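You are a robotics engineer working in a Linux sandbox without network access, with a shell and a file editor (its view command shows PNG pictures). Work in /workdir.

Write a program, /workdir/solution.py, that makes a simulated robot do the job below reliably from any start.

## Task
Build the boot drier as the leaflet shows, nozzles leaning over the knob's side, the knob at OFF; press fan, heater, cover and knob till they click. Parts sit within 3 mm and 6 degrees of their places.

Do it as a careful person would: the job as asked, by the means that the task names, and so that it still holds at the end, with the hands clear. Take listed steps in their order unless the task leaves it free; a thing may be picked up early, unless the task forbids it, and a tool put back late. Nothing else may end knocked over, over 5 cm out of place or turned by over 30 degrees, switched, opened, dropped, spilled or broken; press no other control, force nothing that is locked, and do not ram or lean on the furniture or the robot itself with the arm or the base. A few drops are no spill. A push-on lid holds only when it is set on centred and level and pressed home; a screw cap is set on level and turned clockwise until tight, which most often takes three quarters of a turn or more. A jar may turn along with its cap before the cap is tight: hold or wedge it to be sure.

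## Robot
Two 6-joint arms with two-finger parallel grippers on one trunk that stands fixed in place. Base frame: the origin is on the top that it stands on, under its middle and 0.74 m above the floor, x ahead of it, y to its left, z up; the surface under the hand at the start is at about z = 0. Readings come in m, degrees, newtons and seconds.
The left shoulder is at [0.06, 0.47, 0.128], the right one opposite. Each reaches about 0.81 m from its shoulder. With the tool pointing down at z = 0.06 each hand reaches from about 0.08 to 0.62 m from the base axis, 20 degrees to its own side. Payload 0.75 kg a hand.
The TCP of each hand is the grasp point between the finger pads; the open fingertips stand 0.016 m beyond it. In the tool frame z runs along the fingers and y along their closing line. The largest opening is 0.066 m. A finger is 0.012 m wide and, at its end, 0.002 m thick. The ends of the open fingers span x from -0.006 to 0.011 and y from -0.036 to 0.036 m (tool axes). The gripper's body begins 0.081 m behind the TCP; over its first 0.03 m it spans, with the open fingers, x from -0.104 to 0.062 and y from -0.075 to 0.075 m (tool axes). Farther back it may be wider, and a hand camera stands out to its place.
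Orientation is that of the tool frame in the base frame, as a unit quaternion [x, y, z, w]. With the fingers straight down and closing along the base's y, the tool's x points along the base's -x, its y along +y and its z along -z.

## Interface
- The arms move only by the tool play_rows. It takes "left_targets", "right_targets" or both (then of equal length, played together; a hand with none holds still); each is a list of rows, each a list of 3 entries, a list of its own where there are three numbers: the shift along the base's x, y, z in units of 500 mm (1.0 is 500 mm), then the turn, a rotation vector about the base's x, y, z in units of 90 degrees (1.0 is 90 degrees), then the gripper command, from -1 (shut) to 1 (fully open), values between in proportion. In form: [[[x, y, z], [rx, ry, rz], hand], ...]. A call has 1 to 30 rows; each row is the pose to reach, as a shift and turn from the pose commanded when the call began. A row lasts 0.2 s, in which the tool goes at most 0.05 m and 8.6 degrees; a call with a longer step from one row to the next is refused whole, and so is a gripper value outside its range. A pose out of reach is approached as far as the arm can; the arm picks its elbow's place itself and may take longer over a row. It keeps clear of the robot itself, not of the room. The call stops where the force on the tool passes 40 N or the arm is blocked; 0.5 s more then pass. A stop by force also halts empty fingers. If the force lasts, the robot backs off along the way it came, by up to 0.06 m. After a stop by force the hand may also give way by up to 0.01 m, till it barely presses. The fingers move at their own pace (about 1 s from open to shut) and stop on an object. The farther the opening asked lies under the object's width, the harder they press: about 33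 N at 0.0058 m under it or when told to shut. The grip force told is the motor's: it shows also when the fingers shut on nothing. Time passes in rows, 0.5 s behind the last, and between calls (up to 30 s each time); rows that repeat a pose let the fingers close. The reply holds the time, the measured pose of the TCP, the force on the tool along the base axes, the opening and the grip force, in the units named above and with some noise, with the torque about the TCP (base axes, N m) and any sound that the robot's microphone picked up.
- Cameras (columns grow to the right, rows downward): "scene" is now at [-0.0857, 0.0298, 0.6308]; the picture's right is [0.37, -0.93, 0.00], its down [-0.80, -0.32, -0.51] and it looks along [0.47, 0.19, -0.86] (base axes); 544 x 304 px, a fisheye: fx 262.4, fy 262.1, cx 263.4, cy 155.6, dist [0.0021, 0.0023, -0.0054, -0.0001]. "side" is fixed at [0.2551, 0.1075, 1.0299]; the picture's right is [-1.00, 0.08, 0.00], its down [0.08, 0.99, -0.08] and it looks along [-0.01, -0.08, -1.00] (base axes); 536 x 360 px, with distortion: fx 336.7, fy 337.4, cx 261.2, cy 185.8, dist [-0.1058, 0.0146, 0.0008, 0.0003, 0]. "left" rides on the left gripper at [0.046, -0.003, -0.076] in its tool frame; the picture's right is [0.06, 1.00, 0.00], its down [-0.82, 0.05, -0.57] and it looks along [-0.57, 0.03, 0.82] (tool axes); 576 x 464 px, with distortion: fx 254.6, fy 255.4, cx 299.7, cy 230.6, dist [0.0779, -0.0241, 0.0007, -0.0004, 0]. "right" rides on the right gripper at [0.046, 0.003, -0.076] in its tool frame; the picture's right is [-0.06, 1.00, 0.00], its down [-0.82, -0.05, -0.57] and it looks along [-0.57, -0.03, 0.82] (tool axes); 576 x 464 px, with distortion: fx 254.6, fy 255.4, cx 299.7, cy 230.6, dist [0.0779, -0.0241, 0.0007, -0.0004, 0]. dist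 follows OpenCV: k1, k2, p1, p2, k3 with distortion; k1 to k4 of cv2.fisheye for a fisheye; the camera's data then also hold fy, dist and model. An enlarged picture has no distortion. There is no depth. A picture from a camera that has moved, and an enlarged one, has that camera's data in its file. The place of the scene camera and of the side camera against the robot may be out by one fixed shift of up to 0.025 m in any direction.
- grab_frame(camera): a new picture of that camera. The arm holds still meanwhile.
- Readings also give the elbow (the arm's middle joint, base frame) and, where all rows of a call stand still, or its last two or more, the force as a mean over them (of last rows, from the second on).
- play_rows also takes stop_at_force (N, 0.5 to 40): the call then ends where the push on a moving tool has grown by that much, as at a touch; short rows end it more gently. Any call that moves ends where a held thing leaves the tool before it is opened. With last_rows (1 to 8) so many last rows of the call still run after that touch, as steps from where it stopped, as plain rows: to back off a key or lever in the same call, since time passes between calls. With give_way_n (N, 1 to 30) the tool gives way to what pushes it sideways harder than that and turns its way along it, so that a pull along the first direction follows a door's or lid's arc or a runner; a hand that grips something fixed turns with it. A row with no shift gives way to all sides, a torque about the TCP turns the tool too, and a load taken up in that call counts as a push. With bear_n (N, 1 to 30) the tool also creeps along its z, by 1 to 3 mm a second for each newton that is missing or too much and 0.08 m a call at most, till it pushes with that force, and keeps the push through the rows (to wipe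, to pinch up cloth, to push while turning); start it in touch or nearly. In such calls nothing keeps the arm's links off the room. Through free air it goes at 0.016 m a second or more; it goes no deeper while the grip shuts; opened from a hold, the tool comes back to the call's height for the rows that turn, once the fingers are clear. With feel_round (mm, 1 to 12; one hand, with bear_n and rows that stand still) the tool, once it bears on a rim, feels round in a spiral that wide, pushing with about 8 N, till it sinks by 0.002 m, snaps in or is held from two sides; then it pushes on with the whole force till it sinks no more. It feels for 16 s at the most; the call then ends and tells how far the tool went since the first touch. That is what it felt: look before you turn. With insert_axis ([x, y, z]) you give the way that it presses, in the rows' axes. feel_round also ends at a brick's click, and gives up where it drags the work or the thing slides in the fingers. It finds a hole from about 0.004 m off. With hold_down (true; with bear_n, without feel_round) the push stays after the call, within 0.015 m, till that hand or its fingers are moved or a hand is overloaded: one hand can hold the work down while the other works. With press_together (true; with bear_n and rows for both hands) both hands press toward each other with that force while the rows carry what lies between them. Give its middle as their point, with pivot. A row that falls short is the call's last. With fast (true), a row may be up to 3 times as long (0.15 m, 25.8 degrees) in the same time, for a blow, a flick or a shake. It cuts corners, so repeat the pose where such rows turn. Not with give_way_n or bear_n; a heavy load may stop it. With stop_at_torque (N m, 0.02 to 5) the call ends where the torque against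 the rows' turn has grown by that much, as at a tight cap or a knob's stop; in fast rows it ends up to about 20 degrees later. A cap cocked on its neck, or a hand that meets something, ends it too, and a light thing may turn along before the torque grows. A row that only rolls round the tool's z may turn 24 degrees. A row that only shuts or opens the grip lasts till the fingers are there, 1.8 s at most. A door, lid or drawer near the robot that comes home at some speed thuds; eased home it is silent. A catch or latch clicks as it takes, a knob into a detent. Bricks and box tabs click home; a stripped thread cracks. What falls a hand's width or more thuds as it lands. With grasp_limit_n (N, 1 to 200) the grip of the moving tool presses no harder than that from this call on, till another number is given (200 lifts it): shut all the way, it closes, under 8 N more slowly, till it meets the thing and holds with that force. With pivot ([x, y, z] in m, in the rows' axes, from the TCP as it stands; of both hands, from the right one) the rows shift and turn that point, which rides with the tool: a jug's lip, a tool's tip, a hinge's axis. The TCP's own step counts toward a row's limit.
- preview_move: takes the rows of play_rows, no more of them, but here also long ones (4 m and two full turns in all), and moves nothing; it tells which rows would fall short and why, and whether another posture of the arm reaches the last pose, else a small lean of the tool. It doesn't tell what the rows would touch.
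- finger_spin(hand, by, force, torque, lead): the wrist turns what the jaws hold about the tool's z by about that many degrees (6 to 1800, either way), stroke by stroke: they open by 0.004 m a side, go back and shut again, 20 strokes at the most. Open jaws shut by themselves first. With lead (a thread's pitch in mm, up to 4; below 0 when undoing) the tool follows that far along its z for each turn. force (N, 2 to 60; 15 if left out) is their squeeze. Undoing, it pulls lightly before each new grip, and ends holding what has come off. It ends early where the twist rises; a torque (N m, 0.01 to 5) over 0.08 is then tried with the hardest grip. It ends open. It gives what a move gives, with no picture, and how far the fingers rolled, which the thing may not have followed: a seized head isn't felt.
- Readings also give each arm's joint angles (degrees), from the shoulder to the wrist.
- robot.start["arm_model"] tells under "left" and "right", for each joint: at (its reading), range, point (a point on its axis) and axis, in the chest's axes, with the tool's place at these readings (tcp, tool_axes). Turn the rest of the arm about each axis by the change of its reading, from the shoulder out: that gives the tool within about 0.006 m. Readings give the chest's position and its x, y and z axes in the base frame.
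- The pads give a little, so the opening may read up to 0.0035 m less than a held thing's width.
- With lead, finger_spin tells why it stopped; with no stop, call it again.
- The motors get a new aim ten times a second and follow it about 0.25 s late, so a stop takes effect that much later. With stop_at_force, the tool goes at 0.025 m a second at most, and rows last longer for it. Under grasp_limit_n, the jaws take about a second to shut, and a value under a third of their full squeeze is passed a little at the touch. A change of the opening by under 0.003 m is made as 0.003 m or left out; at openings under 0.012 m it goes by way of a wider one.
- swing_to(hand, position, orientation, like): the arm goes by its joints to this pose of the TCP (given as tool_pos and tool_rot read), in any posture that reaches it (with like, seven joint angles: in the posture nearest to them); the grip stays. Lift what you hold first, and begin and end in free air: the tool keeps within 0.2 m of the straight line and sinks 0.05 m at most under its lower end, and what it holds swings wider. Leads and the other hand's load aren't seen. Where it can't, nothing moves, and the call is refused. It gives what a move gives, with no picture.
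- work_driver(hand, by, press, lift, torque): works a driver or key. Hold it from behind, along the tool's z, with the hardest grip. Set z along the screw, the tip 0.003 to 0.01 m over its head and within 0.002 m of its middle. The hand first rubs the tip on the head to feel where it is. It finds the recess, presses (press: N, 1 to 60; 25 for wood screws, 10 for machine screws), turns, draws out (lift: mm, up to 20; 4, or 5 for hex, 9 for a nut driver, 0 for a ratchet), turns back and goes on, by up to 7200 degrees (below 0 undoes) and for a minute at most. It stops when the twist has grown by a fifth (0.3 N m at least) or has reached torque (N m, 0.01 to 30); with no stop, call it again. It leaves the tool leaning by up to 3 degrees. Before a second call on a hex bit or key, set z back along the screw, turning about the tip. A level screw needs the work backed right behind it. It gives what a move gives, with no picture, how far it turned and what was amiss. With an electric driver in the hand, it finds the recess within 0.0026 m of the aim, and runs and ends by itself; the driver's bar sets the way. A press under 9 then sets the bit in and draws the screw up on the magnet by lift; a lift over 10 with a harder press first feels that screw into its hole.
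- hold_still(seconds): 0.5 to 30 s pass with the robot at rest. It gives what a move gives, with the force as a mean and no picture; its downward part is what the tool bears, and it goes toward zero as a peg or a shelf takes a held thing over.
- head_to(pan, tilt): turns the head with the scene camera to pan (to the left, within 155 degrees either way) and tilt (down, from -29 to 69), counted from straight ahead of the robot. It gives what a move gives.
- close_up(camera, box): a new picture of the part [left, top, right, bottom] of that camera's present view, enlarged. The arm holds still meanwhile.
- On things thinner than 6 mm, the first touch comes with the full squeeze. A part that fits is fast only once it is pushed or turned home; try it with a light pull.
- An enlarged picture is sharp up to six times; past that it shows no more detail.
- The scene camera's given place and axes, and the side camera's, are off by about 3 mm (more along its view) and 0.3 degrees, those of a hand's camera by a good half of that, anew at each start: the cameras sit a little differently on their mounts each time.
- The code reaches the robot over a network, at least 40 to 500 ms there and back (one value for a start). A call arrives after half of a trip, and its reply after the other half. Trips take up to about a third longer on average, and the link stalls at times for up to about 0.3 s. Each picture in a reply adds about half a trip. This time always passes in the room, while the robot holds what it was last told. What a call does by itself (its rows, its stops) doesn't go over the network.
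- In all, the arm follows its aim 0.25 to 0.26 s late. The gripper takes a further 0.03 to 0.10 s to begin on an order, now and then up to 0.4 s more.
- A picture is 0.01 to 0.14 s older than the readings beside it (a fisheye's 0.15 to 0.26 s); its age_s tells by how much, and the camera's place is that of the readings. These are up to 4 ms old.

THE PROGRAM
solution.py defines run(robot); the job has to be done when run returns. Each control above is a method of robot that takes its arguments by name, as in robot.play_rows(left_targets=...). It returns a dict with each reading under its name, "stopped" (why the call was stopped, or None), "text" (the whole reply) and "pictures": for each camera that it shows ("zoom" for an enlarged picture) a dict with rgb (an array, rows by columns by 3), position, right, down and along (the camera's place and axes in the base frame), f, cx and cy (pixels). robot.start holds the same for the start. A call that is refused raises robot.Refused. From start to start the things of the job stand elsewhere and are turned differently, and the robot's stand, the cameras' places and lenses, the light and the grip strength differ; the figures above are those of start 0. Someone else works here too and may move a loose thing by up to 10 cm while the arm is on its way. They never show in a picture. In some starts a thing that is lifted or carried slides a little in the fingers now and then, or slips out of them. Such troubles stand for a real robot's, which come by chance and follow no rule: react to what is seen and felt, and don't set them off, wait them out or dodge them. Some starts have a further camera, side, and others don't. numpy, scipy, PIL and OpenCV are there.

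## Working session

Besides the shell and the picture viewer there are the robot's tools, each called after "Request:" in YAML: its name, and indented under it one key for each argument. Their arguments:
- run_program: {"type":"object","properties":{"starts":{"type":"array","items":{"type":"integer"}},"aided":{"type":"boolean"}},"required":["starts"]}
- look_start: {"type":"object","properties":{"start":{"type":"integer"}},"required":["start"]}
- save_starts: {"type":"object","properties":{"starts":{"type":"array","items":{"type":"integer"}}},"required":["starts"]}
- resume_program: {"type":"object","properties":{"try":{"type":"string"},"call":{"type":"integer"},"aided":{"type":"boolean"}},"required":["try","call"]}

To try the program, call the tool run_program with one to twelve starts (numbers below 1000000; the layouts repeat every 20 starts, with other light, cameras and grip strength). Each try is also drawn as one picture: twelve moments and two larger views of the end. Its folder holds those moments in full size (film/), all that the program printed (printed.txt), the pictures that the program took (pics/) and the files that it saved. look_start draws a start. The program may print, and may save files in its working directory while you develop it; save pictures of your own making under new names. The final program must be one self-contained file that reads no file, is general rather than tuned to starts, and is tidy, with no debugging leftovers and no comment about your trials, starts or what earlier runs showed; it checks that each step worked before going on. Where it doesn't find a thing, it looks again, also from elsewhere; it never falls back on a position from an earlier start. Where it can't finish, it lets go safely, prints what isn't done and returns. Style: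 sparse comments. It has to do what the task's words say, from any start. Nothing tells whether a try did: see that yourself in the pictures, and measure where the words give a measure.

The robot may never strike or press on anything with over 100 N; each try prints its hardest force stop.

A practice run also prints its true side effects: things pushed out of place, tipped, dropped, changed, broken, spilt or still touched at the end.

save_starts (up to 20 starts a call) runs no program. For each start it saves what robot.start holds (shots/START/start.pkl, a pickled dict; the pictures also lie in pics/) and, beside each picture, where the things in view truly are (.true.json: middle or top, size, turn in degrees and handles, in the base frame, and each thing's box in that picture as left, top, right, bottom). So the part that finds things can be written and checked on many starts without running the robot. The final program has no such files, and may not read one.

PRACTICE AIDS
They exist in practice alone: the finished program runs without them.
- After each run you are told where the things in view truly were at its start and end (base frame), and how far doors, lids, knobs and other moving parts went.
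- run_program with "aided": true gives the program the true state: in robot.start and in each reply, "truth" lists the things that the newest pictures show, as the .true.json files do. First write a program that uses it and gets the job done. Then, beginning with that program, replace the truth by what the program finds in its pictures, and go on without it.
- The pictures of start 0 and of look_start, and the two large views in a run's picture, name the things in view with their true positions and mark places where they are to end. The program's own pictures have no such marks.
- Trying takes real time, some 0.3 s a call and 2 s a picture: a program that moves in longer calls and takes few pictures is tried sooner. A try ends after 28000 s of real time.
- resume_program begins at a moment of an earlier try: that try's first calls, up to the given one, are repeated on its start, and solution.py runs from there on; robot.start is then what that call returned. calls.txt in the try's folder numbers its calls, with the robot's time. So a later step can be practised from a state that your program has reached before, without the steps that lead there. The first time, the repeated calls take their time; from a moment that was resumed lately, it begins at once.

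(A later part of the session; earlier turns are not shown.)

```bash
cd /workdir && cat src/a_geom.py src/b_shape.py src/c_parts.py src/e_belief.py
```

```text
from contextlib import suppress
from functools import partial
from itertools import product

import cv2
import numpy as np
from scipy.spatial.transform import Rotation

MM = 0.001
EYE = np.eye(4)
UP = np.array([0, 0, 1.0])
inv, norm = np.linalg.inv, np.linalg.norm


# ---------------------------------------------------------------- geometry

def turn(vector):
    return cv2.Rodrigues(np.radians(np.array(vector, float)))[0]


def spin(axis, degrees):
    a, i, j = np.radians(degrees), (axis + 1) % 3, (axis + 2) % 3
    R = np.zeros(np.shape(a) + (3, 3))
    R[..., axis, axis] = 1
    R[..., i, i] = R[..., j, j] = np.cos(a)
    R[..., j, i], R[..., i, j] = np.sin(a), -np.sin(a)
    return R


rx, ry, rz = (partial(spin, axis) for axis in range(3))


def pose(R=np.eye(3), p=(0, 0, 0)):
    T = np.zeros(np.broadcast_shapes(R.shape[:-2], np.shape(p)[:-1]) + (4, 4))
    T[..., :3, :3], T[..., :3, 3], T[..., 3, 3] = R, p, 1
    return T


def at(x, y, z, R=np.eye(3)):
    return pose(R, np.array([x, y, z]) * MM)


def apply(T, points):
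    if T.ndim == 2:
        return points @ T[:3, :3].T + T[:3, 3]
    return points @ T[:, :3, :3].transpose(0, 2, 1) + T[:, None, :3, 3]


def rotvec(R):
    return Rotation.from_matrix(R[:3, :3]).as_rotvec(degrees=True)


def unit(v):
    return v / np.maximum(norm(v, axis=-1, keepdims=True), 1e-12)


def shifted(T, d):
    return pose(T[..., :3, :3], T[..., :3, 3] + d)


def delta(A, B):
    """Shift (m) and turn (degrees) that take pose A to pose B."""
    return np.r_[B[:3, 3] - A[:3, 3], rotvec(B[:3, :3] @ A[:3, :3].T)]


def differ(A, B, shift, degrees):
    d = delta(A, B)
    return norm(d[:3]) > shift * MM or norm(d[3:]) > degrees


def moved(T, d):
    return pose(turn(d[3:]) @ T[:3, :3], T[:3, 3] + d[:3])


def tilt_of(T):
    return np.degrees(np.arccos(np.clip(T[..., 2, 2], -1, 1)))


def yaw_of(T):
    return np.degrees(np.arctan2(T[1, 0] - T[0, 1], T[0, 0] + T[1, 1]))


# ---------------------------------------------------------------- shapes

PAINT = {name: np.log(np.array(rgb, float) + 8) for name, rgb in dict(
    black=(30, 30, 30), dark=(72, 74, 77), white=(215, 215, 212), grey=(186, 186, 181),
    steel=(115, 115, 114), vent=(92, 92, 97), orange=(205, 118, 55), red=(160, 66, 60), blue=(72, 112, 170),
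    teal=(80, 142, 141), wood=(160, 120, 80), board=(76, 93, 86), table=(175, 165, 145)).items()}


def rect(w, d, z, x=0, y=0):
    return np.array([[x - w / 2, y - d / 2, z], [x + w / 2, y - d / 2, z],
                     [x + w / 2, y + d / 2, z], [x - w / 2, y + d / 2, z]], float)


def ring(r, z, x=0, y=0, n=24):
    a = np.arange(n) * 2 * np.pi / n
    return np.c_[x + r * np.cos(a), y + r * np.sin(a), np.full(n, z)]


class Shape:
    """A surface of flat faces, given in mm, with the edges that show in a picture."""

    def __init__(self):
        self.faces, self.edges, self.colours, self.backdrop = [], [], set(), False

    def face(self, points, paint):
        p = points * MM
        self.colours.add(paint)
        normal = unit(np.cross(p - p[0], np.roll(p, -1, 0) - p[0]).sum(0))
        self.faces += [(p[[0, k, k + 1]], normal, PAINT[paint]) for k in range(1, len(p) - 1)]
        return [(a, b, normal) for a, b in zip(p, np.roll(p, -1, 0))]

    def loft(self, paint, *rings, caps=True, soft=False):
        sides = []
        for low, high in zip(rings, rings[1:]):
            for k in range(len(low)):
                sides += self.face(np.array([low[k - 1], low[k], high[k], high[k - 1]]), paint)
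        if caps:
            sides += self.face(rings[0][::-1], paint) + self.face(rings[-1], paint)
        seen = {}
        for a, b, normal in sides:
            other = seen.pop((b.tobytes(), a.tobytes()), None)
            if other is None:
                seen[a.tobytes(), b.tobytes()] = normal
            elif np.cross(normal, other) @ (b - a) > 1e-9:
                self.edges.append((a, b, normal, other, not soft and normal @ other < 0.95))
        return self

    def mark(self, paint, points):
        self.edges += [(a, b, n, n, True) for a, b, n in self.face(points, paint)]
        return self

    def done(self):
        self.tris, self.normals, self.paints = map(np.array, zip(*self.faces))
        self.a, self.b, self.left, self.right, self.sharp = map(np.array, zip(*self.edges))
        return self.bound(np.unique(self.tris.reshape(-1, 3), axis=0))

    def bound(self, corners):
        self.corners, self.middle = corners, (corners.min(0) + corners.max(0)) / 2
        self.radius = norm(corners - self.middle, axis=1).max()
        return self


def merge(pieces):
    """One shape made of several placed ones."""
    whole = Shape()
    for names, place in ((('tris', 'a', 'b', 'corners'), apply), (('paints', 'sharp'), lambda T, v: v),
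                         (('normals', 'left', 'right'), lambda T, v: v @ T[:3, :3].T)):
        for name in names:
            setattr(whole, name, np.concatenate([place(T, getattr(shape, name)) for shape, T in pieces]))
    return whole.bound(whole.corners)


# ---------------------------------------------------------------- the kit (mm)

PAD, TIP = np.array([[2.7, 0, 8], [2.7, 0, 16]]) * MM
HALF_TURN = (EYE, pose(rz(180)))
AROUND = range(-180, 180, 15)
FROM_ABOVE = (-45, -30, -20, -10, 0, 10, 20, 30, 45)


def span(x0, x1, y0, y1, z):
    return rect(x1 - x0, y1 - y0, z, (x0 + x1) / 2, (y0 + y1) / 2)


def block(w, d, z0, z1, x=0, y=0):
    return np.array([[x, y, (z0 + z1) / 2], [w / 2, d / 2, (z1 - z0) / 2]]) * MM


def socket(shape, paint, w, d, z0, z1, x=0, flat=1.5, wall=3.0, lead=3.0):
    steps = ((0, z0), (0, z1), (flat, z1), (wall, z1 - lead), (wall, z0))
    return shape.loft(paint, *[rect(w - 2 * i, d - 2 * i, z, x) for i, z in steps], caps=False)


def rounded(shape, paint, w, d, z0, z1, r, y=0):
    steps = ((0, z0), (0, z1 - r), (0.3 * r, z1 - 0.3 * r), (r, z1))
    return shape.loft(paint, *[rect(w - 2 * i, d - 2 * i, z, 0, y) for i, z in steps], soft=True)


def grille(shape, paint, x, count, pitch, width, z0, z1):
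    for side in (1, -1):
        for y in (np.arange(count) - (count - 1) / 2) * pitch:
            a, b = y - width / 2, y + width / 2
            shape.mark(paint, np.array([[x, a, z0], [x, b, z0], [x, b, z1], [x, a, z1]]) * [side, side, 1])
    return shape


def pinches(points, heading, width, leans):
    """Grasps (tool pose in the part, width) that close along a level heading of the part."""
    turns = [rz(heading - 90 + flip) @ ry(180 + lean) for flip in (0, 180) for lean in leans]
    return [(pose(R, np.array(p) * MM - R @ PAD), width * MM) for p in points for R in turns]


class Kind:
    """How a sort of thing looks, what room it takes, how it can rest and how it can be held."""

    def __init__(self, shape, paint, blocks, rests=(), twins=(EYE,), grasps=()):
        self.shape, self.paint, self.blocks = shape.done(), paint, np.array(blocks)
        self.twins, self.grasps = twins, list(grasps)
        faces = np.stack(np.meshgrid(*[np.linspace(-1, 1, 5)] * 3), -1).reshape(-1, 3)
        faces = faces[(np.abs(faces) == 1).sum(1) > 1]
        self.hull = np.concatenate([centre + faces * half for centre, half in self.blocks])
        self.rests = []
        for R in (np.eye(3), *rests):
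            lowest, middle = (shape.corners @ R[2]).min(), R @ shape.middle
            self.rests.append(pose(R, (-middle[0], -middle[1], -lowest)))


def make_board():
    shape = Shape().loft('board', rect(270, 700, -6), rect(270, 700, 0))
    shape.backdrop = True
    return Kind(shape, 'board', [block(270, 700, -30, 0)])


def make_stand():
    return Kind(socket(Shape(), 'wood', 79.2, 15.2, 0, 10), 'wood', [block(80, 16, 0, 10)])


def make_leaflet():
    shape = Shape().loft('white', rect(4, 420, 0), rect(4, 420, 265, 124))
    return Kind(shape, 'white', [block(200, 420, z, z + 45, 98 + z * 0.47) for z in range(0, 265, 45)])


def make_column(foot, radius, height, berth):
    """A part of the robot's stand, with the berth that the arms give it."""
    shape = Shape().loft('dark', ring(foot, 0, n=16), ring(foot, 20, n=16))
    shape.loft('dark', ring(radius, 20, n=8), ring(radius, 120, n=8))
    sizes = ((2, 0.85), (1.5, 1.5), (0.85, 2))
    return Kind(shape, 'dark', [block(w * r, d * r, 0, h) for r, h in ((foot + 12, 22), (berth, height)) for w, d in sizes])


def make_case():
    shape = socket(Shape(), 'dark', 215.2, 91.2, 0, 55, flat=2.4, wall=3.6, lead=2.4)
    shape.face(rect(208, 84, 10), 'dark')
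    rounded(shape, 'dark', 216, 52.4, 0, 34, 3, -71.8)
    socket(shape, 'grey', 15.2, 79.2, 10, 28, -72)
    socket(shape, 'grey', 25.2, 63.2, 10, 24, 62)
    shape.loft('steel', ring(16, 10, -8), ring(16, 18, -8), caps=False).mark('white', ring(16, 18, -8))
    for x, y, z0, z1 in ((-8, 0, 18, 35), (60, -70, 34, 44)):
        shape.loft('steel', *[ring(r, z, x, y, 12) for r, z in ((3, z0), (3, z1 - 2), (1.5, z1))], soft=True)
        shape.mark('white', ring(1.5, z1 + 0.02, x, y, 12))
    strokes = [(x, x + 2, -68.5, -59) for x in (-95.1, -61.7, -51.9, -42, -32.1, -28.3, -19.2)]
    strokes += [(-28.3, -20.9, y, y + 1.6) for y in (-68.5, -64.5, -60.6)]
    strokes += [(-64.6, -56.7, -60.6, -59), (78.5, 84.3, -75, -73.7), (89.2, 90.9, -74.9, -66.3),
                (93.2, 94.9, -74.9, -70)]
    for x in (30.3, 36.2):
        strokes += [(x, x + 1.5, -73.9, -67.2), (x, x + 4.9, -68.4, -67.2), (x, x + 4.9, -71.4, -70.2)]
    for stroke in strokes:
        shape.mark('white', span(*stroke, 34.4))
    for x, y, r in ((-81.05, -63.75, 4.85), (-70.3, -63.75, 4.85), (25.85, -70.6, 3.4)):
        shape.mark('white', ring(r, 34.4, x, y, 16)).mark('dark', ring(0.63 * r, 34.42, x, y, 12))
    walls = [block(216, 4, 0, 55, 0, y) for y in (-44, 44)] + [block(4, 92, 0, 55, x) for x in (-106, 106)]
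    return Kind(shape, 'dark', walls + [
        block(216, 98, 0, 10), block(216, 52, 0, 34, 0, -72), block(15, 79, 0, 28, -72),
        block(25, 63, 0, 24, 62), block(6, 6, 0, 35, -8), block(6, 6, 0, 44, 60, -70)])


def make_filter():
    shape = Shape().loft('blue', rect(6, 70, 0), rect(7.8, 72, 2), rect(7.8, 72, 35))
    grasps = pinches([(0, 0, 29.5)], 0, 8, FROM_ABOVE)
    grasps += [(at(0, 0, 17.5, ry(90)) @ T, w) for T, w in pinches([(0, 0, -7), (0, 0, 7)], 0, 35, AROUND)]
    return Kind(grille(shape, 'grey', 3.95, 1, 0, 63, 5, 30), 'blue', [block(8, 72, 0, 35)],
                (ry(90), rx(90)), HALF_TURN, grasps)


def make_heater():
    shape = Shape().loft('red', rect(17.2, 55.2, 0), rect(18, 56, 0.6), rect(18, 56, 34))
    grasps = pinches([(0, 0, 26)], 0, 18, FROM_ABOVE) + pinches([(0, 0, 17)], 0, 18, AROUND)
    grasps += pinches([(-3.5, 0, 20), (3.5, 0, 20)], 90, 56, range(-180, 180, 5))
    grasps += [(at(0, 0, 17, ry(a)) @ T, w) for a in (-90, 90) for T, w in pinches([(0, 0, 2)], 0, 34, (-20, 0, 20))]
    return Kind(grille(shape, 'white', 9.4, 14, 3.4, 1.5, 13.2, 30.8), 'red', [block(18, 56, 0, 34)],
                (ry(90), rx(180), rx(90)), HALF_TURN, grasps)


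def make_fan():
    shape = Shape().loft('orange', ring(29, 0, n=36), ring(29, 3, n=36))
    shape.loft('orange', ring(8, 3), ring(8, 28), ring(7, 29))
    for a in range(0, 360, 30):
        shape.loft('orange', *[span(14, 28.5, -0.8, 0.8, z) @ rz(a).T for z in (3, 15)])
    grasps = [g for a in range(0, 180, 30) for g in pinches([(0, 0, 25)], a, 16, FROM_ABOVE)]
    grasps += pinches([(0, 0, 12)], 0, 57, range(-180, 180, 5))
    return Kind(shape, 'orange', [block(58, 34, 0, 15), block(34, 58, 0, 15), block(16, 16, 0, 29)],
                (rx(147), rx(90)), [pose(rz(a)) for a in range(0, 360, 30)], grasps)


def make_cover():
    shape = Shape().loft('white', rect(216, 92, 7.2), rect(216, 92, 10.2))
    shape.loft('grey', rect(204, 80, 0), rect(206.8, 82.8, 3), rect(206.8, 82.8, 7.2), soft=True)
    for x in (-60, 60):
        socket(shape, 'grey', 43.2, 35.2, 10.2, 32.5, x)
        for k in range(-2, 3):
            shape.mark('vent', rect(3.6, 20, 10.6, x + 6 * k))
    rounded(shape, 'white', 40, 12, 10.2, 26.8, 2)
    blocks = [block(216, 92, 0, 10), block(40, 12, 0, 27), block(43, 35, 0, 32, -60), block(43, 35, 0, 32, 60)]
    grasps = pinches([(0, 0, 21.5)], 90, 12, FROM_ABOVE[1:-1]) + pinches([(0, 0, 21.5)], 0, 40, FROM_ABOVE)
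    return Kind(shape, 'white', blocks, (), HALF_TURN, grasps)


def make_tube():
    steps = ((1.2, 0), (0, 2.4), (0, 107.6), (1.2, 110), (3, 110), (3, 0), (1.2, 0))
    shape = Shape().loft('teal', *[rect(36 - 2 * i, 28 - 2 * i, z) for i, z in steps], caps=False)
    points = [(0, 0, 14), (0, 0, 96)]
    twins = HALF_TURN + (at(0, 0, 110, rx(180)), at(0, 0, 110, ry(180)))
    return Kind(shape, 'teal', [block(36, 28, 0, 110)], (rx(90), ry(90)), twins,
                pinches(points, 90, 28, AROUND) + pinches(points, 0, 36, AROUND))


def make_nozzle():
    shape = Shape().loft('dark', rect(43.2, 35.2, 0), rect(43.2, 35.2, 21))
    side = np.array([[-18.2, 21.3], [18.2, 21.3], [17.7, 35.1], [8.3, 51.6], [-19.6, 68], [-32.8, 68],
                     [-37.6, 58.7], [-36.7, 55.8]])
    inward = unit(np.roll(side, -1, 0) - side) @ [[0, 1], [-1, 0]]
    inward = (inward + np.roll(inward, 1, 0)) / (1 + (inward * np.roll(inward, 1, 0)).sum(1))[:, None]
    steps = ((-21.4, 3), (-20.5, 0.9), (-18.4, 0), (18.4, 0), (20.5, 0.9), (21.4, 3))
    shape.loft('dark', *[np.c_[np.full(8, x), side + inward * i] for x, i in steps], soft=True)
    for x in range(-14, 15, 7):
        shape.mark('orange', span(x - 2.05, x + 2.05, -32.7, -20.5, 68.2))
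    grasps = pinches([(0, -3, 41)], 0, 43, AROUND) + pinches([(0, 0, 11)], 90, 35, AROUND)
    return Kind(shape, 'dark', [block(43, 36, 0, 50), block(43, 40, 40, 68, 0, -18)],
                (rx(71), ry(90), ry(-90), rx(-120), rx(-150)), (EYE,), grasps)


def make_knob():
    shape = Shape().loft('white', ring(15, 0, n=32), ring(15, 16.5, n=32), ring(13.5, 18, n=32))
    shape.mark('red', span(-13.7, -1.7, -1.4, 1.4, 18.4))
    grasps = [g for a in range(0, 180, 15) for g in pinches([(0, 0, 11.5)], a, 30, FROM_ABOVE)]
    grasps += [g for a in (0, 90) for g in pinches([(0, 0, 6.5)], a, 30, (135, 180, 225))]
    return Kind(shape, 'white', [block(30, 18, 0, 18), block(18, 30, 0, 18)],
                (rx(180), rx(90), ry(90), ry(-90)), (EYE,), grasps)


# ---------------------------------------------------------------- what is believed about poses

class Belief:
    """A Kalman filter over the error terms of all frames."""

    def __init__(self):
        self.frames, self.P = [], np.zeros((0, 0))

    def add(self, frame):
        self.frames.append(frame)
        self.P = np.pad(self.P, (0, 6))
        return slice(len(self.P) - 6, len(self.P))

    def between(self, a, b, point):
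        H = a.jacobian(point) - b.jacobian(point)
        return H, H @ self.P @ H.T

    def absorb(self, H, before, change, after):
        gain = self.P @ H.T @ inv(before)
        self.P = self.P - gain @ (before - after) @ gain.T
        self.P = (self.P + self.P.T) / 2
        for frame in self.frames:
            frame.correct(gain[frame.slots] @ change)
        self.refresh()

    def refresh(self):
        for frame in self.frames:
            frame.cached = None


class Frame:
    """A pose within a parent frame, uncertain by a shift and a turn in the parent's axes."""

    def __init__(self, belief, local=EYE, parent=None, covariance=0):
        self.belief, self.slots = belief, belief.add(self)
        self.reset(local, parent, covariance)

    @property
    def base(self):
        return self.parent.T if self.parent else EYE

    @property
    def T(self):
        if self.cached is None:
            self.cached = self.base @ self.local
        return self.cached

    def reset(self, local, parent, covariance):
        self.local, self.parent = local, parent
        self.belief.P[self.slots] = self.belief.P[:, self.slots] = 0
        self.loosen(covariance)
        self.belief.refresh()

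    def loosen(self, covariance):
        self.belief.P[self.slots, self.slots] += covariance

    def fade(self, share, covariance):
        """Keeps a share of the error that was learnt; the rest is drawn anew from the covariance."""
        self.local = moved(EYE, share * delta(EYE, self.local))
        self.belief.P[self.slots] *= share
        self.belief.P[:, self.slots] *= share
        self.loosen((1 - share ** 2) * covariance)

    def correct(self, d):
        self.local = moved(self.local, d)

    def jacobian(self, point):
        J = self.parent.jacobian(point) if self.parent else np.zeros((6, len(self.belief.P)))
        R, own = self.base[:3, :3], J[:, self.slots]
        own[:3, :3] = own[3:, 3:] = R
        own[:3, 3:] = np.radians(np.cross(R.T, point - self.T[:3, 3]).T)
        return J

    def attach(self, parent):
        """Moves to another parent without changing the pose or what is known about it."""
        T, F = self.T, np.eye(len(self.belief.P))
        J = self.jacobian(T[:3, 3]) - (parent.jacobian(T[:3, 3]) if parent else 0)
        self.parent = parent
        self.local = inv(self.base) @ T
        F[self.slots] = np.kron(np.eye(2), self.base[:3, :3].T) @ J
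        self.belief.P = F @ self.belief.P @ F.T


class Thing(Frame):
    def __init__(self, belief, name, kind, local=None, parent=None, covariance=0):
        super().__init__(belief, EYE if local is None else local, parent, covariance)
        self.name, self.kind, self.known = name, kind, local is not None

    @property
    def middle(self):
        return apply(self.T, self.kind.shape.middle)
```

```bash
cd /workdir && cat src/d_vision.py
```

```text
# ---------------------------------------------------------------- fitting shapes to pictures

OPPONENT = np.array([[1 / 3, 1 / 3, 1 / 3], [1, -1, 0], [0.5, 0.5, -1]], np.float32)


class View:
    """An undistorted picture and the pose of its camera."""

    def __init__(self, picture, frame):
        self.rgb, self.frame = picture['rgb'], frame
        self.f, self.c = picture['f'], np.array([picture['cx'], picture['cy']])
        self.size = np.array(self.rgb.shape[1::-1])
        self.blurred = {}

    @property
    def camera(self):
        return self.frame.T

    def smooth(self, sigma):
        if sigma not in self.blurred:
            self.blurred[sigma] = cv2.GaussianBlur(self.rgb.astype(np.float32), (0, 0), sigma)
        return self.blurred[sigma]

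    def local(self, points):
        return (points - self.camera[:3, 3]) @ self.camera[:3, :3]

    def project(self, points):
        p = self.local(points)
        return self.f * p[..., :2] / np.maximum(p[..., 2:], 1e-3) + self.c

    def rays(self, uv):
        return np.concatenate([(uv - self.c) / self.f, np.ones_like(uv[..., :1])], -1)

    def on_level(self, uv, z):
        d = self.rays(np.asarray(uv, float)) @ self.camera[:3, :3].T
        return self.camera[:3, 3] + d * (z - self.camera[2, 3]) / d[..., 2:]

    def inside(self, uv, margin=3):
        return ((uv > margin) & (uv < self.size - 1 - margin)).all(-1)

    def sample(self, uv, sigma):
        return cv2.remap(self.smooth(sigma), uv.astype(np.float32), None, cv2.INTER_LINEAR,
                         borderMode=cv2.BORDER_REPLICATE)

    def cast(self, scene, uv):
        """Depth, expected log colour and index in the scene of what these pixels show."""
        rays = self.rays(uv).astype(np.float32)
        nearness = np.zeros(len(uv), np.float32)
        colour = np.tile(PAINT['table'], (len(uv), 1))
        owner = np.full(len(uv), -1)
        for index, (shape, T) in enumerate(scene):
            centre = self.local(apply(T, shape.middle))
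            close = np.flatnonzero(norm(np.cross(unit(rays), centre), axis=1) < shape.radius)
            if not len(close):
                continue
            normals = shape.normals @ T[:3, :3].T
            tris = self.local(apply(T, shape.tris))
            sides = np.cross(tris[:, [1, 2, 0]], tris[:, [2, 0, 1]])
            volume = (sides[:, 0] * tris[:, 0]).sum(1)
            front = np.flatnonzero(volume < -1e-13)
            if not len(front):
                continue
            sides = (sides[front] / volume[front, None, None]).astype(np.float32)
            u, v, w = (rays[close] @ sides[:, k].T for k in range(3))
            hits = np.where(np.minimum(np.minimum(u, v), w) >= 0, u + v + w, 0)
            first = hits.argmax(1)
            near = hits[np.arange(len(close)), first] * (0.7 if index and shape.backdrop else 1)
            won = near > nearness[close]
            rows, face = close[won], front[first[won]]
            shade = np.log(0.5 + 0.5 * np.clip(normals[face, 2], -0.3, 1))
            nearness[rows], owner[rows] = near[won], index
            colour[rows] = shape.paints[face] + shade[:, None]
        return 1 / np.maximum(nearness, 1e-3), colour, owner


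class Outline:
    """Points on the edges of a shape that a view should show, with the expected colour step."""

    def __init__(self, view, shape, T, others=(), count=500, reach=1.5, margin=3):
        eye = apply(inv(T), view.camera[:3, 3])
        left = ((eye - shape.a) * shape.left).sum(1) > 0
        right = ((eye - shape.a) * shape.right).sum(1) > 0
        edge = np.flatnonzero((left != right) | (left & shape.sharp))
        span = shape.b[edge] - shape.a[edge]
        sight = (shape.a[edge] + shape.b[edge]) / 2 - eye
        length = norm(np.cross(span, unit(sight)), axis=1) / np.maximum(norm(sight, axis=1), 0.04)
        ends, total = np.cumsum(length * view.f), length.sum() * view.f
        pitch = max(2.5, total / (8 * count))
        marks = np.arange(0.5, total - 0.5, pitch)
        k = np.searchsorted(ends, marks)
        along = 1 - (ends[k] - marks) / (length[k] * view.f)
        points = shape.a[edge[k]] + along[:, None] * span[k]
        world = apply(T, points)
        keep = np.flatnonzero(view.inside(view.project(world), margin) & (view.local(world)[:, 2] > 0.02))
        stride = max(1, len(keep) // (2 * count))
        keep = keep[::stride]
        self.view, self.edge, self.pitch = view, edge[k[keep]], pitch * stride
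        self.points, self.tangents = points[keep], unit(span[k[keep]])
        scene = [(shape, T), *others]
        world = apply(T, self.points + 0.1 * MM * (shape.left + shape.right)[self.edge])
        depth = view.cast(scene, view.project(world))[0]
        self.keep(depth > view.local(world)[:, 2] - 1.0 * MM)
        uv, normal = self.project(T)
        _, colour, owner = view.cast(scene, np.concatenate([uv + d * reach * normal for d in (1, -1, 2.2, -2.2)]))
        colour, owner = colour.reshape(4, -1, 3) @ OPPONENT.T, owner.reshape(4, -1)
        self.step = (colour[0] - colour[1]).astype(np.float32)
        size = (self.step ** 2).sum(1)
        narrow = ((colour[:2] - colour[2:]) ** 2).sum((0, 2)) > 0.5 * size
        self.trust = size / (size + 0.12) * np.where(narrow, 0.3, 1)
        upright = (np.abs(shape.left @ T[2, :3]) < 0.5) & (np.abs(shape.right @ T[2, :3]) < 0.5)
        corner = (upright & (shape.left != shape.right).any(1))[self.edge]
        self.rim = owner[0] != owner[1]
        self.keep((owner[:2] == 0).any(0) & (self.rim | (size > 1e-4) | corner))

    def keep(self, mask):
        for name, value in vars(self).items():
            if isinstance(value, np.ndarray):
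                setattr(self, name, value[mask])

    def weights(self):
        """Points on one edge err together, so those of a long edge count less."""
        return (1 + np.bincount(self.edge)[self.edge] * self.pitch / 25) ** -0.5

    def evidence(self):
        """The length in pixels of all that should show clearly."""
        return self.trust @ self.weights() * self.pitch

    def project(self, T):
        uv = self.view.project(apply(T, self.points))
        t = unit(self.view.project(apply(T, self.points + 0.1 * MM * self.tangents)) - uv)
        return uv, np.c_[t[:, 1], -t[:, 0]]

    def rate(self, step):
        """How well seen colour steps (points x places x 3) agree with the expected ones, 0 to 1."""
        size = np.sqrt((step * step).sum(-1)) + 1e-6
        cos = np.einsum('nsk,nk->ns', step, unit(self.step)) / size
        trust = self.trust[:, None]
        strength = size * size / (size * size + (0.05 + 0.12 * norm(self.step, axis=1)[:, None]) ** 2)
        return strength * ((1 - trust) * 0.7 + trust * np.maximum(cos, 0) ** 2)

    def match(self, T, window):
        """The likeliest edge across each point: its offset in pixels and its weight."""
        uv, normal = self.project(T)
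        sigma, stride = (1.0, 1.0) if window < 8 else (2.0, 2.0)
        half = int(2 * window / stride) + 4
        offsets = np.arange(-half, half + 1) * stride
        line = uv[:, None] + offsets[:, None] * normal[:, None]
        side = 1.5 * sigma * np.c_[-normal[:, 1], normal[:, 0]][:, None]
        a, b = self.view.sample(line + side, sigma), self.view.sample(line - side, sigma)
        profile = (a + b + self.view.sample(line, sigma)) / 3
        slope = norm(profile[:, 2:] - profile[:, :-2], axis=2)
        before, peak, after = slope[:, :-2], slope[:, 1:-1], slope[:, 2:]
        logs = np.log(profile + 8) @ OPPONENT.T
        skew = norm(a - b, axis=2)[:, 2:-2] / (1.5 * peak + 1)
        rate = self.rate(logs[:, 4:] - logs[:, :-4]) / (1 + (2 * skew) ** 2)
        rate *= (peak >= before) & (peak > after) & self.view.inside(line[:, 2:-2], 2)
        best = (rate * np.exp(-0.5 * (offsets[2:-2] / window) ** 2)).argmax(1)
        rows = np.arange(len(uv))
        before, peak, after = before[rows, best], peak[rows, best], after[rows, best]
        fine = np.clip(0.5 * (after - before) / np.maximum(2 * peak - before - after, 1e-6), -1, 1)
        return offsets[2:-2][best] + fine * stride, rate[rows, best]

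    def jacobian(self, T):
        """Pixels across each edge per shift (m) and turn (degrees) of the shape."""
        world = apply(T, self.points)
        p, normal = self.view.local(world), self.project(T)[1]
        g = np.c_[normal, -(normal * p[:, :2]).sum(1) / p[:, 2]] * self.view.f / p[:, 2:]
        g = g @ self.view.camera[:3, :3].T
        return np.c_[g, np.radians(np.cross(world - T[:3, 3], g))]

    def scan(self, T, radius, stride):
        """The mean rating of the outline for each shift of it in the picture."""
        uv, normal = self.project(T)
        steps = np.arange(-int(radius / stride), int(radius / stride) + 1) * stride
        shifts = np.stack(np.meshgrid(steps, steps), -1).reshape(-1, 2)
        places, reach = uv[:, None] + shifts, (0.8 * stride + 0.5) * normal[:, None]
        sigma = max(1.0, round(0.5 * stride))
        a, b = self.view.sample(places + reach, sigma), self.view.sample(places - reach, sigma)
        rate = self.rate(np.log((a + 8) / (b + 8)) @ OPPONENT.T)
        return shifts, (rate * self.trust[:, None]).sum(0) / (self.trust.sum() + 1)


def spread(shift, turn_by):
    """The covariance of a pose known to so many mm and degrees (numbers or triples)."""
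    return np.diag(np.r_[np.ones(3) * shift * MM, np.ones(3) * turn_by] ** 2)


class Fit:
    """A shape's pose refined from a guess, held by a prior (pose and covariance)."""

    def __init__(self, views, shape, T, others, prior, windows, count=400):
        mean, known = prior[0], inv(prior[1])
        self.T, self.covariance, self.prior, self.score, self.support, self.seen = T, prior[1], prior, 0, 0, 0
        for k, window in enumerate(windows):
            if k % 2 == 0:
                outlines = [Outline(view, shape, T, others, count) for view in views]
                outlines = [o for o in outlines if len(o.points) > 5]
                if not outlines:
                    return
            offset, rate = map(np.concatenate, zip(*(o.match(T, window) for o in outlines)))
            J = np.concatenate([o.jacobian(T) for o in outlines])
            trust = np.concatenate([o.trust for o in outlines])
            weight = np.concatenate([o.weights() / o.weights().mean() for o in outlines])
            share = weight * min(1, 60 / len(J)) / max(0.5, window / 3) ** 2
            pull, d = delta(T, mean), np.zeros(6)
            for width in (1.5, 1, 0.7, 0.5, 0.4):
                w = share * rate * (0.25 + trust) / (1 + ((offset - J @ d) / (width * window)) ** 2) ** 2
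                H = J.T @ (J * w[:, None])
                d = np.linalg.solve(H + known, J.T @ (w * offset) + known @ pull)
            T = moved(T, d)
        good = rate * np.exp(-0.5 * ((offset - J @ d) / max(1.0, 0.5 * window)) ** 2)
        rim = np.concatenate([o.rim for o in outlines])
        trust = trust * weight * np.where(rim, 1, min(1, (trust[rim].sum() + 5) / (trust[~rim].sum() + 5)))
        self.T, self.covariance = T, inv(H + known)
        self.seen, self.score = len(J), (good * trust).sum() / (trust.sum() + 1)
        self.support = self.score * sum(o.evidence() for o in outlines)


def search(views, shape, priors, others, radius, steps=14, keep=3, judge=lambda fit: fit.score):
    """Slides each prior's pose over the first view by up to radius (m) and refines the best places."""
    view, found = views[0], []
    for prior in priors:
        T = prior[0]
        pixels = radius * view.f / max(view.local(apply(T, shape.middle))[2], 0.08)
        stride = max(2.0, pixels / steps)
        outline = Outline(view, shape, T, others, 110 if len(priors) == 1 else 60, min(stride, 3))
        if len(outline.points) < 10:
            continue
        depth = np.median(view.local(apply(T, outline.points))[:, 2])
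        shifts, score = outline.scan(T, pixels, stride)
        for _ in range(keep if len(priors) == 1 else 1):
            k = score.argmax()
            found.append((score[k], shifted(T, view.camera[:3, :2] @ shifts[k] * depth / view.f), prior, stride))
            score[norm(shifts - shifts[k], axis=1) < 2.5 * stride] = 0
    found.sort(key=lambda f: -f[0])
    fits = [Fit(views, shape, T, others, prior, (2 * stride, 1.4 * stride, stride, 3, 2), 150)
            for _, T, prior, stride in found[:keep]]
    return max(fits, key=judge, default=None)
```

```bash
cd /workdir && cat src/f_world.py
```

```text
# ---------------------------------------------------------------- finding things

BOARD_TOP = 6 * MM
MODEL_ERROR, GROUP_ERROR = spread(0.15, 0.1), spread(1.0, 0.3)
FAINT, SEEN, CLEAR = 0.22, 0.3, 0.65  # shares of an outline that match
VISIBLE = 20  # pixels of outline
PERCHES = np.array([14, 38, 62]) * MM  # heights at which a fallen part may lie on something
PERCHED = spread((40, 40, 15), (12, 12, 30))


class Trouble(Exception):
    pass


class NoWay(Trouble):
    pass


def camera_pose(picture):
    u, _, v = np.linalg.svd(np.c_[picture['right'], picture['down'], picture['along']])
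    return pose(u @ v, picture['position'])


def pointer_error(view, T):
    """By how many degrees the knob's red mark is turned from where this pose has it."""
    angles = np.arange(-180, 180, 2)
    points = apply(pose(rz(angles)), np.array([(-r, 0, 18.4) for r in range(6, 13)]) * MM)
    logs = np.log(view.sample(view.project(points @ T[:3, :3].T + T[:3, 3]), 1.0) + 8)
    red = (logs[..., 0] - logs[..., 1]).mean(1)
    red -= np.median(red)
    if red.max() < 0.15 or (red > 0.5 * red.max()).mean() > 0.12 or (view.camera - T)[:3, 3] @ T[:3, 2] < 0:
        return 0
    return np.degrees(np.angle(np.maximum(red - 0.5 * red.max(), 0) @ np.exp(1j * np.radians(angles))))


class World:
    """The things on the table, and the head camera that finds them."""

    def __init__(self, robot):
        self.robot, self.belief, self.arms = robot, Belief(), []
        self.eye = Frame(self.belief, covariance=spread(12, 0.3))
        thing = partial(Thing, self.belief)
        self.board, self.leaflet = thing('board', make_board()), thing('leaflet', make_leaflet())
        self.stand = thing('stand', make_stand(), at(70, 165, 0), self.board, spread((1, 1, 0.1), 0.3))
        self.case, self.cover = thing('case', make_case()), thing('cover', make_cover())
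        self.filter, self.heater = thing('filter', make_filter()), thing('heater', make_heater())
        self.fan, self.knob = thing('fan', make_fan()), thing('knob', make_knob())
        tube, nozzle, base = make_tube(), make_nozzle(), make_column(115, 70, 130, 106)
        self.tubes = [thing('tube', tube) for _ in range(2)]
        self.nozzles = [thing('nozzle', nozzle) for _ in range(2)]
        self.parts = [self.cover, *self.tubes, self.filter, self.heater, self.fan, *self.nozzles, self.knob]
        self.columns = [thing('post', make_column(50, 42, 450, 44), EYE),
                        thing('base', base, at(60, 470, 0)), thing('base', base, at(60, -470, 0))]
        self.things = [self.board, self.leaflet, self.stand, self.case, *self.parts, *self.columns]
        self.lens, self.balance = None, 0

    def aim_head(self, pan=0, tilt=62):
        self.robot.head_to(pan=pan, tilt=tilt)
        self.robot.hold_still(seconds=0.5)
        error = delta(camera_pose(self.lens), self.eye.T) if self.lens else np.zeros(6)
        self.eye.loosen(spread(1, 0.2) if self.lens else 0)
        self.lens = self.robot.grab_frame(camera='scene')['pictures']['scene']
        self.eye.local = moved(camera_pose(self.lens), error)
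        self.belief.refresh()

    def zoom(self, point, radius):
        """An enlarged head-camera picture of what lies within the radius of a point."""
        lens, p = self.lens, apply(inv(self.eye.T), np.array(point, float))
        centre = lens['f'] * np.arctan2(norm(p[:2]), p[2]) * unit(p[:2]) + [lens['cx'], lens['cy']]
        size = np.array(lens['rgb'].shape[1::-1])
        half = np.clip(lens['f'] * radius / norm(p), 45, size[1] / 2)
        centre = np.clip(centre, half, size - half)
        box = np.r_[centre - half, centre + half].astype(int).tolist()
        return View(self.robot.close_up(camera='scene', box=box)['pictures']['zoom'], self.eye)

    def overview(self):
        return [self.zoom((0.27, y, 0), 0.26) for y in (0.225, -0.205)]

    def around(self, *things):
        """Everything else that may show beside or in front of these things."""
        scene = [(t.kind.shape, t.T) for t in self.things if t.known and t not in things]
        return scene + [piece for arm in self.arms if arm.tips not in things for piece in arm.pieces()]

    def expect(self, thing, view):
        """How a view measures a thing; its distance is told by its size, which is known only so well."""
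        H, S = self.belief.between(thing, view.frame, thing.T[:3, 3])
        depth = np.r_[thing.middle - view.camera[:3, 3], 0, 0, 0] * 0.15 * MM / thing.kind.shape.radius
        return H, S + MODEL_ERROR + np.outer(depth, depth)

    def observe(self, views, thing, start=None, moves=(), company=(), witness=()):
        """Fits a thing near where it is expected and learns from that; None if it is out of sight.

        Moves are shifts and turns, in its parent's axes, that it may have made unnoticed; the witness,
        views from elsewhere, has a say in whether it did.
        Things in its company are fitted as one piece with it, which is less exact but hard to mistake."""
        def backing(fit):
            return fit.support + sum(Fit([view], shape, fit.T, others, (fit.T, self.expect(thing, view)[1] + fit.covariance),
                                         (6, 4.5, 3, 2.5, 2, 1.5)).support for view in witness)

        T, others = thing.T, self.around(thing, *company)
        shape = merge([(t.kind.shape, inv(T) @ t.T) for t in (thing, *company)])
        outlines = [(o.evidence(), o) for view in views for o in [Outline(view, shape, T, others, 150)]]
        outlines = [o for evidence, o in sorted(outlines, key=lambda pair: -pair[0]) if evidence > VISIBLE]
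        if not outlines:
            return None
        views, moves = [o.view for o in outlines], np.reshape(moves, (-1, 6))
        thing.loosen(moves.T @ moves / 400)
        H, S = self.expect(thing, views[0])
        S = S + GROUP_ERROR * bool(company)
        J = outlines[0].jacobian(T)
        given = start is not None
        blur = 1.0 if given else np.sqrt(((J @ S) * J).sum(1).mean())
        if blur > 4:
            depth = np.median(views[0].local(apply(T, outlines[0].points))[:, 2])
            errors = np.random.default_rng(0).multivariate_normal(np.zeros(6), S, min(int(blur / 10), 8))
            priors = [(moved(T, d), S) for d in (np.zeros(6), *errors, *-errors)]
            fit = search(views, shape, priors, others, min(4 * blur * depth / views[0].f, 0.06))
            start, blur = fit and fit.T, 1.0
        windows = np.geomspace(max(3, 2.5 * blur), 1.5, 5)
        fit = Fit(views, shape, T if start is None else start, others, (T, S), windows)
        angle = pointer_error(views[0], fit.T) if thing is self.knob and not given else 0
        if abs(angle) > 5:
            twist = np.r_[0, 0, 0, thing.local[:3, 2] * angle]
            thing.loosen(np.outer(twist, twist))
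            return self.observe(views, thing, fit.T @ pose(rz(angle)), moves)
        least = FAINT if len(moves) else SEEN
        if len(moves) and fit.score < CLEAR:
            steps = moves @ np.kron(np.eye(2), thing.base[:3, :3]).T
            rival = self.rival(views, shape, T, others, S, steps)
            if rival.score > max(fit.score + 0.05, SEEN) and backing(rival) > backing(fit) + 2 * VISIBLE:
                thing.loosen(4 * moves.T @ moves + spread(0.3, 0.5))
                fit, S = rival, rival.prior[1]
        if fit.score < least:
            return False
        self.belief.absorb(H, S, delta(T, fit.T), fit.covariance)
        return True

    def rival(self, views, shape, T, others, S, steps):
        """The best fit if a thing has moved by some such steps."""
        prior = T, S + 4 * steps.T @ steps + spread(0.3, 0.5)
        fits = [Fit(views, shape, moved(T, 1.5 * d), others, prior, (10, 7, 4, 2.5), 120)
                for d in (*steps, *-steps, np.zeros(6))]
        if max(fit.score for fit in fits) < CLEAR:
            guesses = [(moved(T, k * d), prior[1]) for d in steps for k in (-5, -2.5, 1, 2.5, 5)]
            fits += filter(None, [search(views, shape, guesses, others, 18 * MM, keep=4)])
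        return Fit(views, shape, max(fits, key=lambda fit: fit.score).T, others, prior, (3, 2.5, 2, 1.5))

    def orient(self, views):
        """Learns where a camera is from all that stands on the table."""
        held = [arm.held for arm in self.arms]
        things = [t for t in (self.stand, self.case, *self.parts) if t.known and t not in held]
        return self.observe(views, self.board, company=things)

    def in_case(self, kind, T):
        """Whether a thing that stood so would reach into the case."""
        points = apply(inv(self.case.T) @ T, kind.hull)
        return self.case.known and (np.abs(points + [0, 0.026, 0]) < [0.1, 0.064, 0.02]).all(1).any()

    def resting(self, kind, T, doubt=4 * MM):
        """The pose lowered onto board or table, with its covariance; near the board's edge also tipped."""
        corners = apply(T, kind.shape.corners)
        floor = corners[:, 2].min()
        low = corners[corners[:, 2] < floor + 4 * MM]
        spot = apply(inv(self.board.T), low)[:, :2]
        inset = np.array([0.135, 0.35]) - np.abs(spot)
        if inset.min() > doubt or inset.min(1).max() < -doubt:
            return [(shifted(T, UP * (BOARD_TOP * (inset.min() > 0) - floor)), spread((40, 40, 0.5), (0.7, 0.7, 30)))]
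        axis = inset.min(0).argmin()
        outward, foot = self.board.T[:3, axis] * np.sign(spot[:, axis].mean()), (low.min(0) + low.max(0)) / 2
        tip = min(np.degrees(1.8 * BOARD_TOP / np.ptp(low @ outward)), 20)
        tipped = pose(turn(np.cross(UP, outward) * tip), foot * [1, 1, 0] + UP * BOARD_TOP) @ shifted(T, -foot)
        return [(P, spread((40, 40, 2.5), (0.7 * tip, 0.7 * tip, 30)))
                for P in (shifted(T, UP * (BOARD_TOP - floor)), tipped)]

    def upright(self, T, kind):
        """The rest of a kind that is nearest to a pose, at the same place and heading."""
        rest = max(kind.rests, key=lambda r: r[2, :3] @ T[2, :3])
        level = pose(rz(yaw_of(T @ inv(rest)))) @ rest
        return shifted(level, apply(T, kind.shape.middle) - apply(level, kind.shape.middle))

    def mismatch(self, rgb, paint):
        """How unlike a paint these colours are, allowing for shade."""
        d = ((np.log(rgb + 8) - self.balance - paint) @ OPPONENT.T).astype(np.float32)
        d[..., 0] *= np.where(d[..., 0] < 0, 0.25, 0.5)
        return (d * d).sum(-1)

    def painted(self, view, paint):
        """The pixels of a view that look most like this paint."""
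        names = ('board', 'table', 'dark', 'white', 'orange', 'red', 'blue', 'teal')
        return np.argmin([self.mismatch(view.smooth(1.0), PAINT[n]) for n in names], 0) == names.index(paint)

    def explained(self, view, shape, T, others):
        """The share of the disc round a shape whose colours the shape accounts for and nothing else does."""
        centre, line = apply(T, shape.middle), np.linspace(-1, 1, 36)
        grid = np.stack(np.meshgrid(line, line), -1).reshape(-1, 2)
        uv = view.project(centre + grid @ view.camera[:3, :2].T * shape.radius)
        uv = uv[view.inside(uv)]
        if not len(uv):
            return 0
        _, colour, owner = view.cast([(shape, T), *others], uv)
        seen, behind = view.sample(uv[None], 1.0)[0], view.cast([(shape, shifted(T, UP * 9)), *others], uv)[1]
        there, absent = self.mismatch(seen, colour), self.mismatch(seen, behind)
        return ((absent - there) / (absent + there + 0.02))[owner == 0].sum() / len(grid)

    def places(self, view, z):
        return view.on_level(np.stack(np.meshgrid(*map(np.arange, view.size)), -1), z)

    def seeds(self, views, thing):
        """Where the views show most of a thing's paint that no known thing accounts for."""
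        kind, found = thing.kind, []
        for view in views:
            places = self.places(view, BOARD_TOP + kind.shape.middle[2])
            mask = self.painted(view, kind.paint) & (np.abs(places[..., :2] - [0.3, 0]) < [0.32, 0.5]).all(-1)
            mask = mask.astype(np.float32)
            for other in self.things:
                alike = kind.paint in (['dark'] if other is self.case else other.kind.shape.colours)
                if other.known and (alike or other is self.leaflet or other in self.columns):
                    hull = cv2.convexHull(view.project(apply(other.T, other.kind.shape.corners)).astype(np.int32))
                    cv2.fillConvexPoly(mask, hull, 0)
                    cv2.polylines(mask, [hull], True, 0, 5)
            sigma = min(0.45 * kind.shape.radius, 0.04) * view.f / norm(view.on_level(view.c, 0) - view.camera[:3, 3]) * 0.9
            mass = cv2.GaussianBlur(mask, (0, 0), sigma, borderType=cv2.BORDER_CONSTANT)
            rows, columns = np.nonzero((mass == cv2.dilate(mass, np.ones((15, 15)))) & (mass > 0.03))
            found += zip(mass[rows, columns], places[rows, columns])
        chosen = []
        for _, place in sorted(found, key=lambda f: -f[0]):
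            if all(norm(place - other) > 0.03 for other in chosen):
                chosen.append(place)
        return chosen[:4]

    def match(self, view, thing, place):
        """The best fit of a thing that rests, in any way, about the line of sight to a place.

        Only a hand camera is near enough to tell the height of what has fallen onto something."""
        kind, fits = thing.kind, []
        pixel, others = view.project(place), self.around(thing)
        ground = [(self.board.kind.shape, self.board.T)]

        def merit(fit):
            return fit.score * self.explained(view, kind.shape, fit.T, others)

        for rest, perched in product(kind.rests, {False, view.frame is not self.eye}):
            middle = apply(rest, kind.shape.middle)
            feet = [view.on_level(pixel, z + middle[2]) - middle for z in (PERCHES if perched else [BOARD_TOP])]
            step = np.clip(0.45 / norm(apply(rest, kind.shape.corners)[:, :2], axis=1).max(), 7, 20)
            poses = [pose(rz(a), foot) @ rest for foot in feet for a in np.arange(0, 360, step)]
            if perched:
                priors = [(T, PERCHED) for T in poses]
            else:
                priors = [prior for T in poses for prior in self.resting(kind, T, 12 * MM)]
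            radius = 0.014 + 0.35 * kind.shape.radius
            fit = search([view], kind.shape, priors, others if perched else ground, radius, 11, 4, merit)
            if fit and (perched or not self.in_case(kind, fit.T)):
                priors = [(fit.T, PERCHED)] if perched else self.resting(kind, self.upright(fit.T, kind))
                prior = min(priors, key=lambda p: norm(delta(p[0], fit.T)[3:]))
                fit = Fit([view], kind.shape, fit.T, others, prior, (5, 4, 3, 2, 1.5))
                fit.merit = merit(fit) * 0.85 ** (perched + (rest is not kind.rests[0]))
                fits.append(fit)
        return max(fits, key=lambda fit: fit.merit, default=None)

    def find(self, views, thing, zoom):
        thing.known, best = False, None
        for place in self.seeds(views, thing):
            view = zoom(place, 1.3 * thing.kind.shape.radius)
            fit = self.match(view, thing, place)
            if fit and fit.score > SEEN and fit.merit > 0.012 and (best is None or fit.merit > best[0].merit):
                best = fit, view
            if best and best[0].merit > 0.03 and best[0].score > 0.42:
                break
        if best:
            fit, view = best
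            thing.reset(fit.prior[0], None, fit.prior[1])
            thing.known = bool(self.observe([view], thing, fit.T))
        return thing.known

    def find_board(self, views):
        places = np.concatenate([self.places(view, BOARD_TOP)[::3, ::3].reshape(-1, 3) for view in views])
        rgb = np.concatenate([view.smooth(1.0)[::3, ::3].reshape(-1, 3) for view in views])
        logs, inside = np.log(rgb + 8), (np.abs(places[:, :2] - [0.3, 0]) < [0.27, 0.45]).all(1)
        table = np.median(logs[inside], axis=0)
        tint = logs - table
        green = inside & (tint[:, 1] - tint[:, 0] > 0.2) & (tint[:, 2] - tint[:, 0] < 0.6) & (tint[:, 1] > -1.1)
        if green.sum() < 500:
            return False
        self.balance = np.median(logs[green], axis=0) - PAINT['board']
        PAINT['table'] = np.median(logs[inside & (places[:, 0] < 0.14)], axis=0) - self.balance
        centre = np.percentile(places[green], (2, 98), axis=0).mean(0)
        return self.settle(views, self.board, [pose(rz(a), centre) for a in range(-9, 10, 3)],
                           spread((30, 30, 0.1), (0.05, 0.05, 5)), 0.04)

    def find_leaflet(self, views):
        feet = [self.board.T @ at(180, y, -6) for y in range(-150, 151, 50)]
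        guesses = [T @ pose(rz(a)) for T in feet for a in (-6, -3, 0, 3, 6)]
        return self.settle(views, self.leaflet, guesses, spread((40, 40, 0.5), (0.3, 1, 5)), 0.03,
                           lambda fit: fit.score * ((inv(self.board.T) @ fit.T)[0, 3] > 0.147))

    def settle(self, views, thing, guesses, covariance, radius, judge=lambda fit: fit.score):
        """Finds a big flat thing from a few guesses."""
        thing.reset(guesses[0], None, covariance)
        S, others = self.expect(thing, views[0])[1], self.around(thing)
        fits = [search(order, thing.kind.shape, [(T, S) for T in guesses], others, radius, 14, 6, judge)
                for order in (views, views[::-1])]
        fit = max(filter(None, fits), key=judge, default=None)
        thing.known = fit is not None and fit.score > 0.6 * SEEN
        if thing.known:
            thing.reset(fit.prior[0], None, covariance)
            if not self.observe(views, thing, fit.T):
                thing.reset(fit.T, None, covariance)
        return thing.known
```

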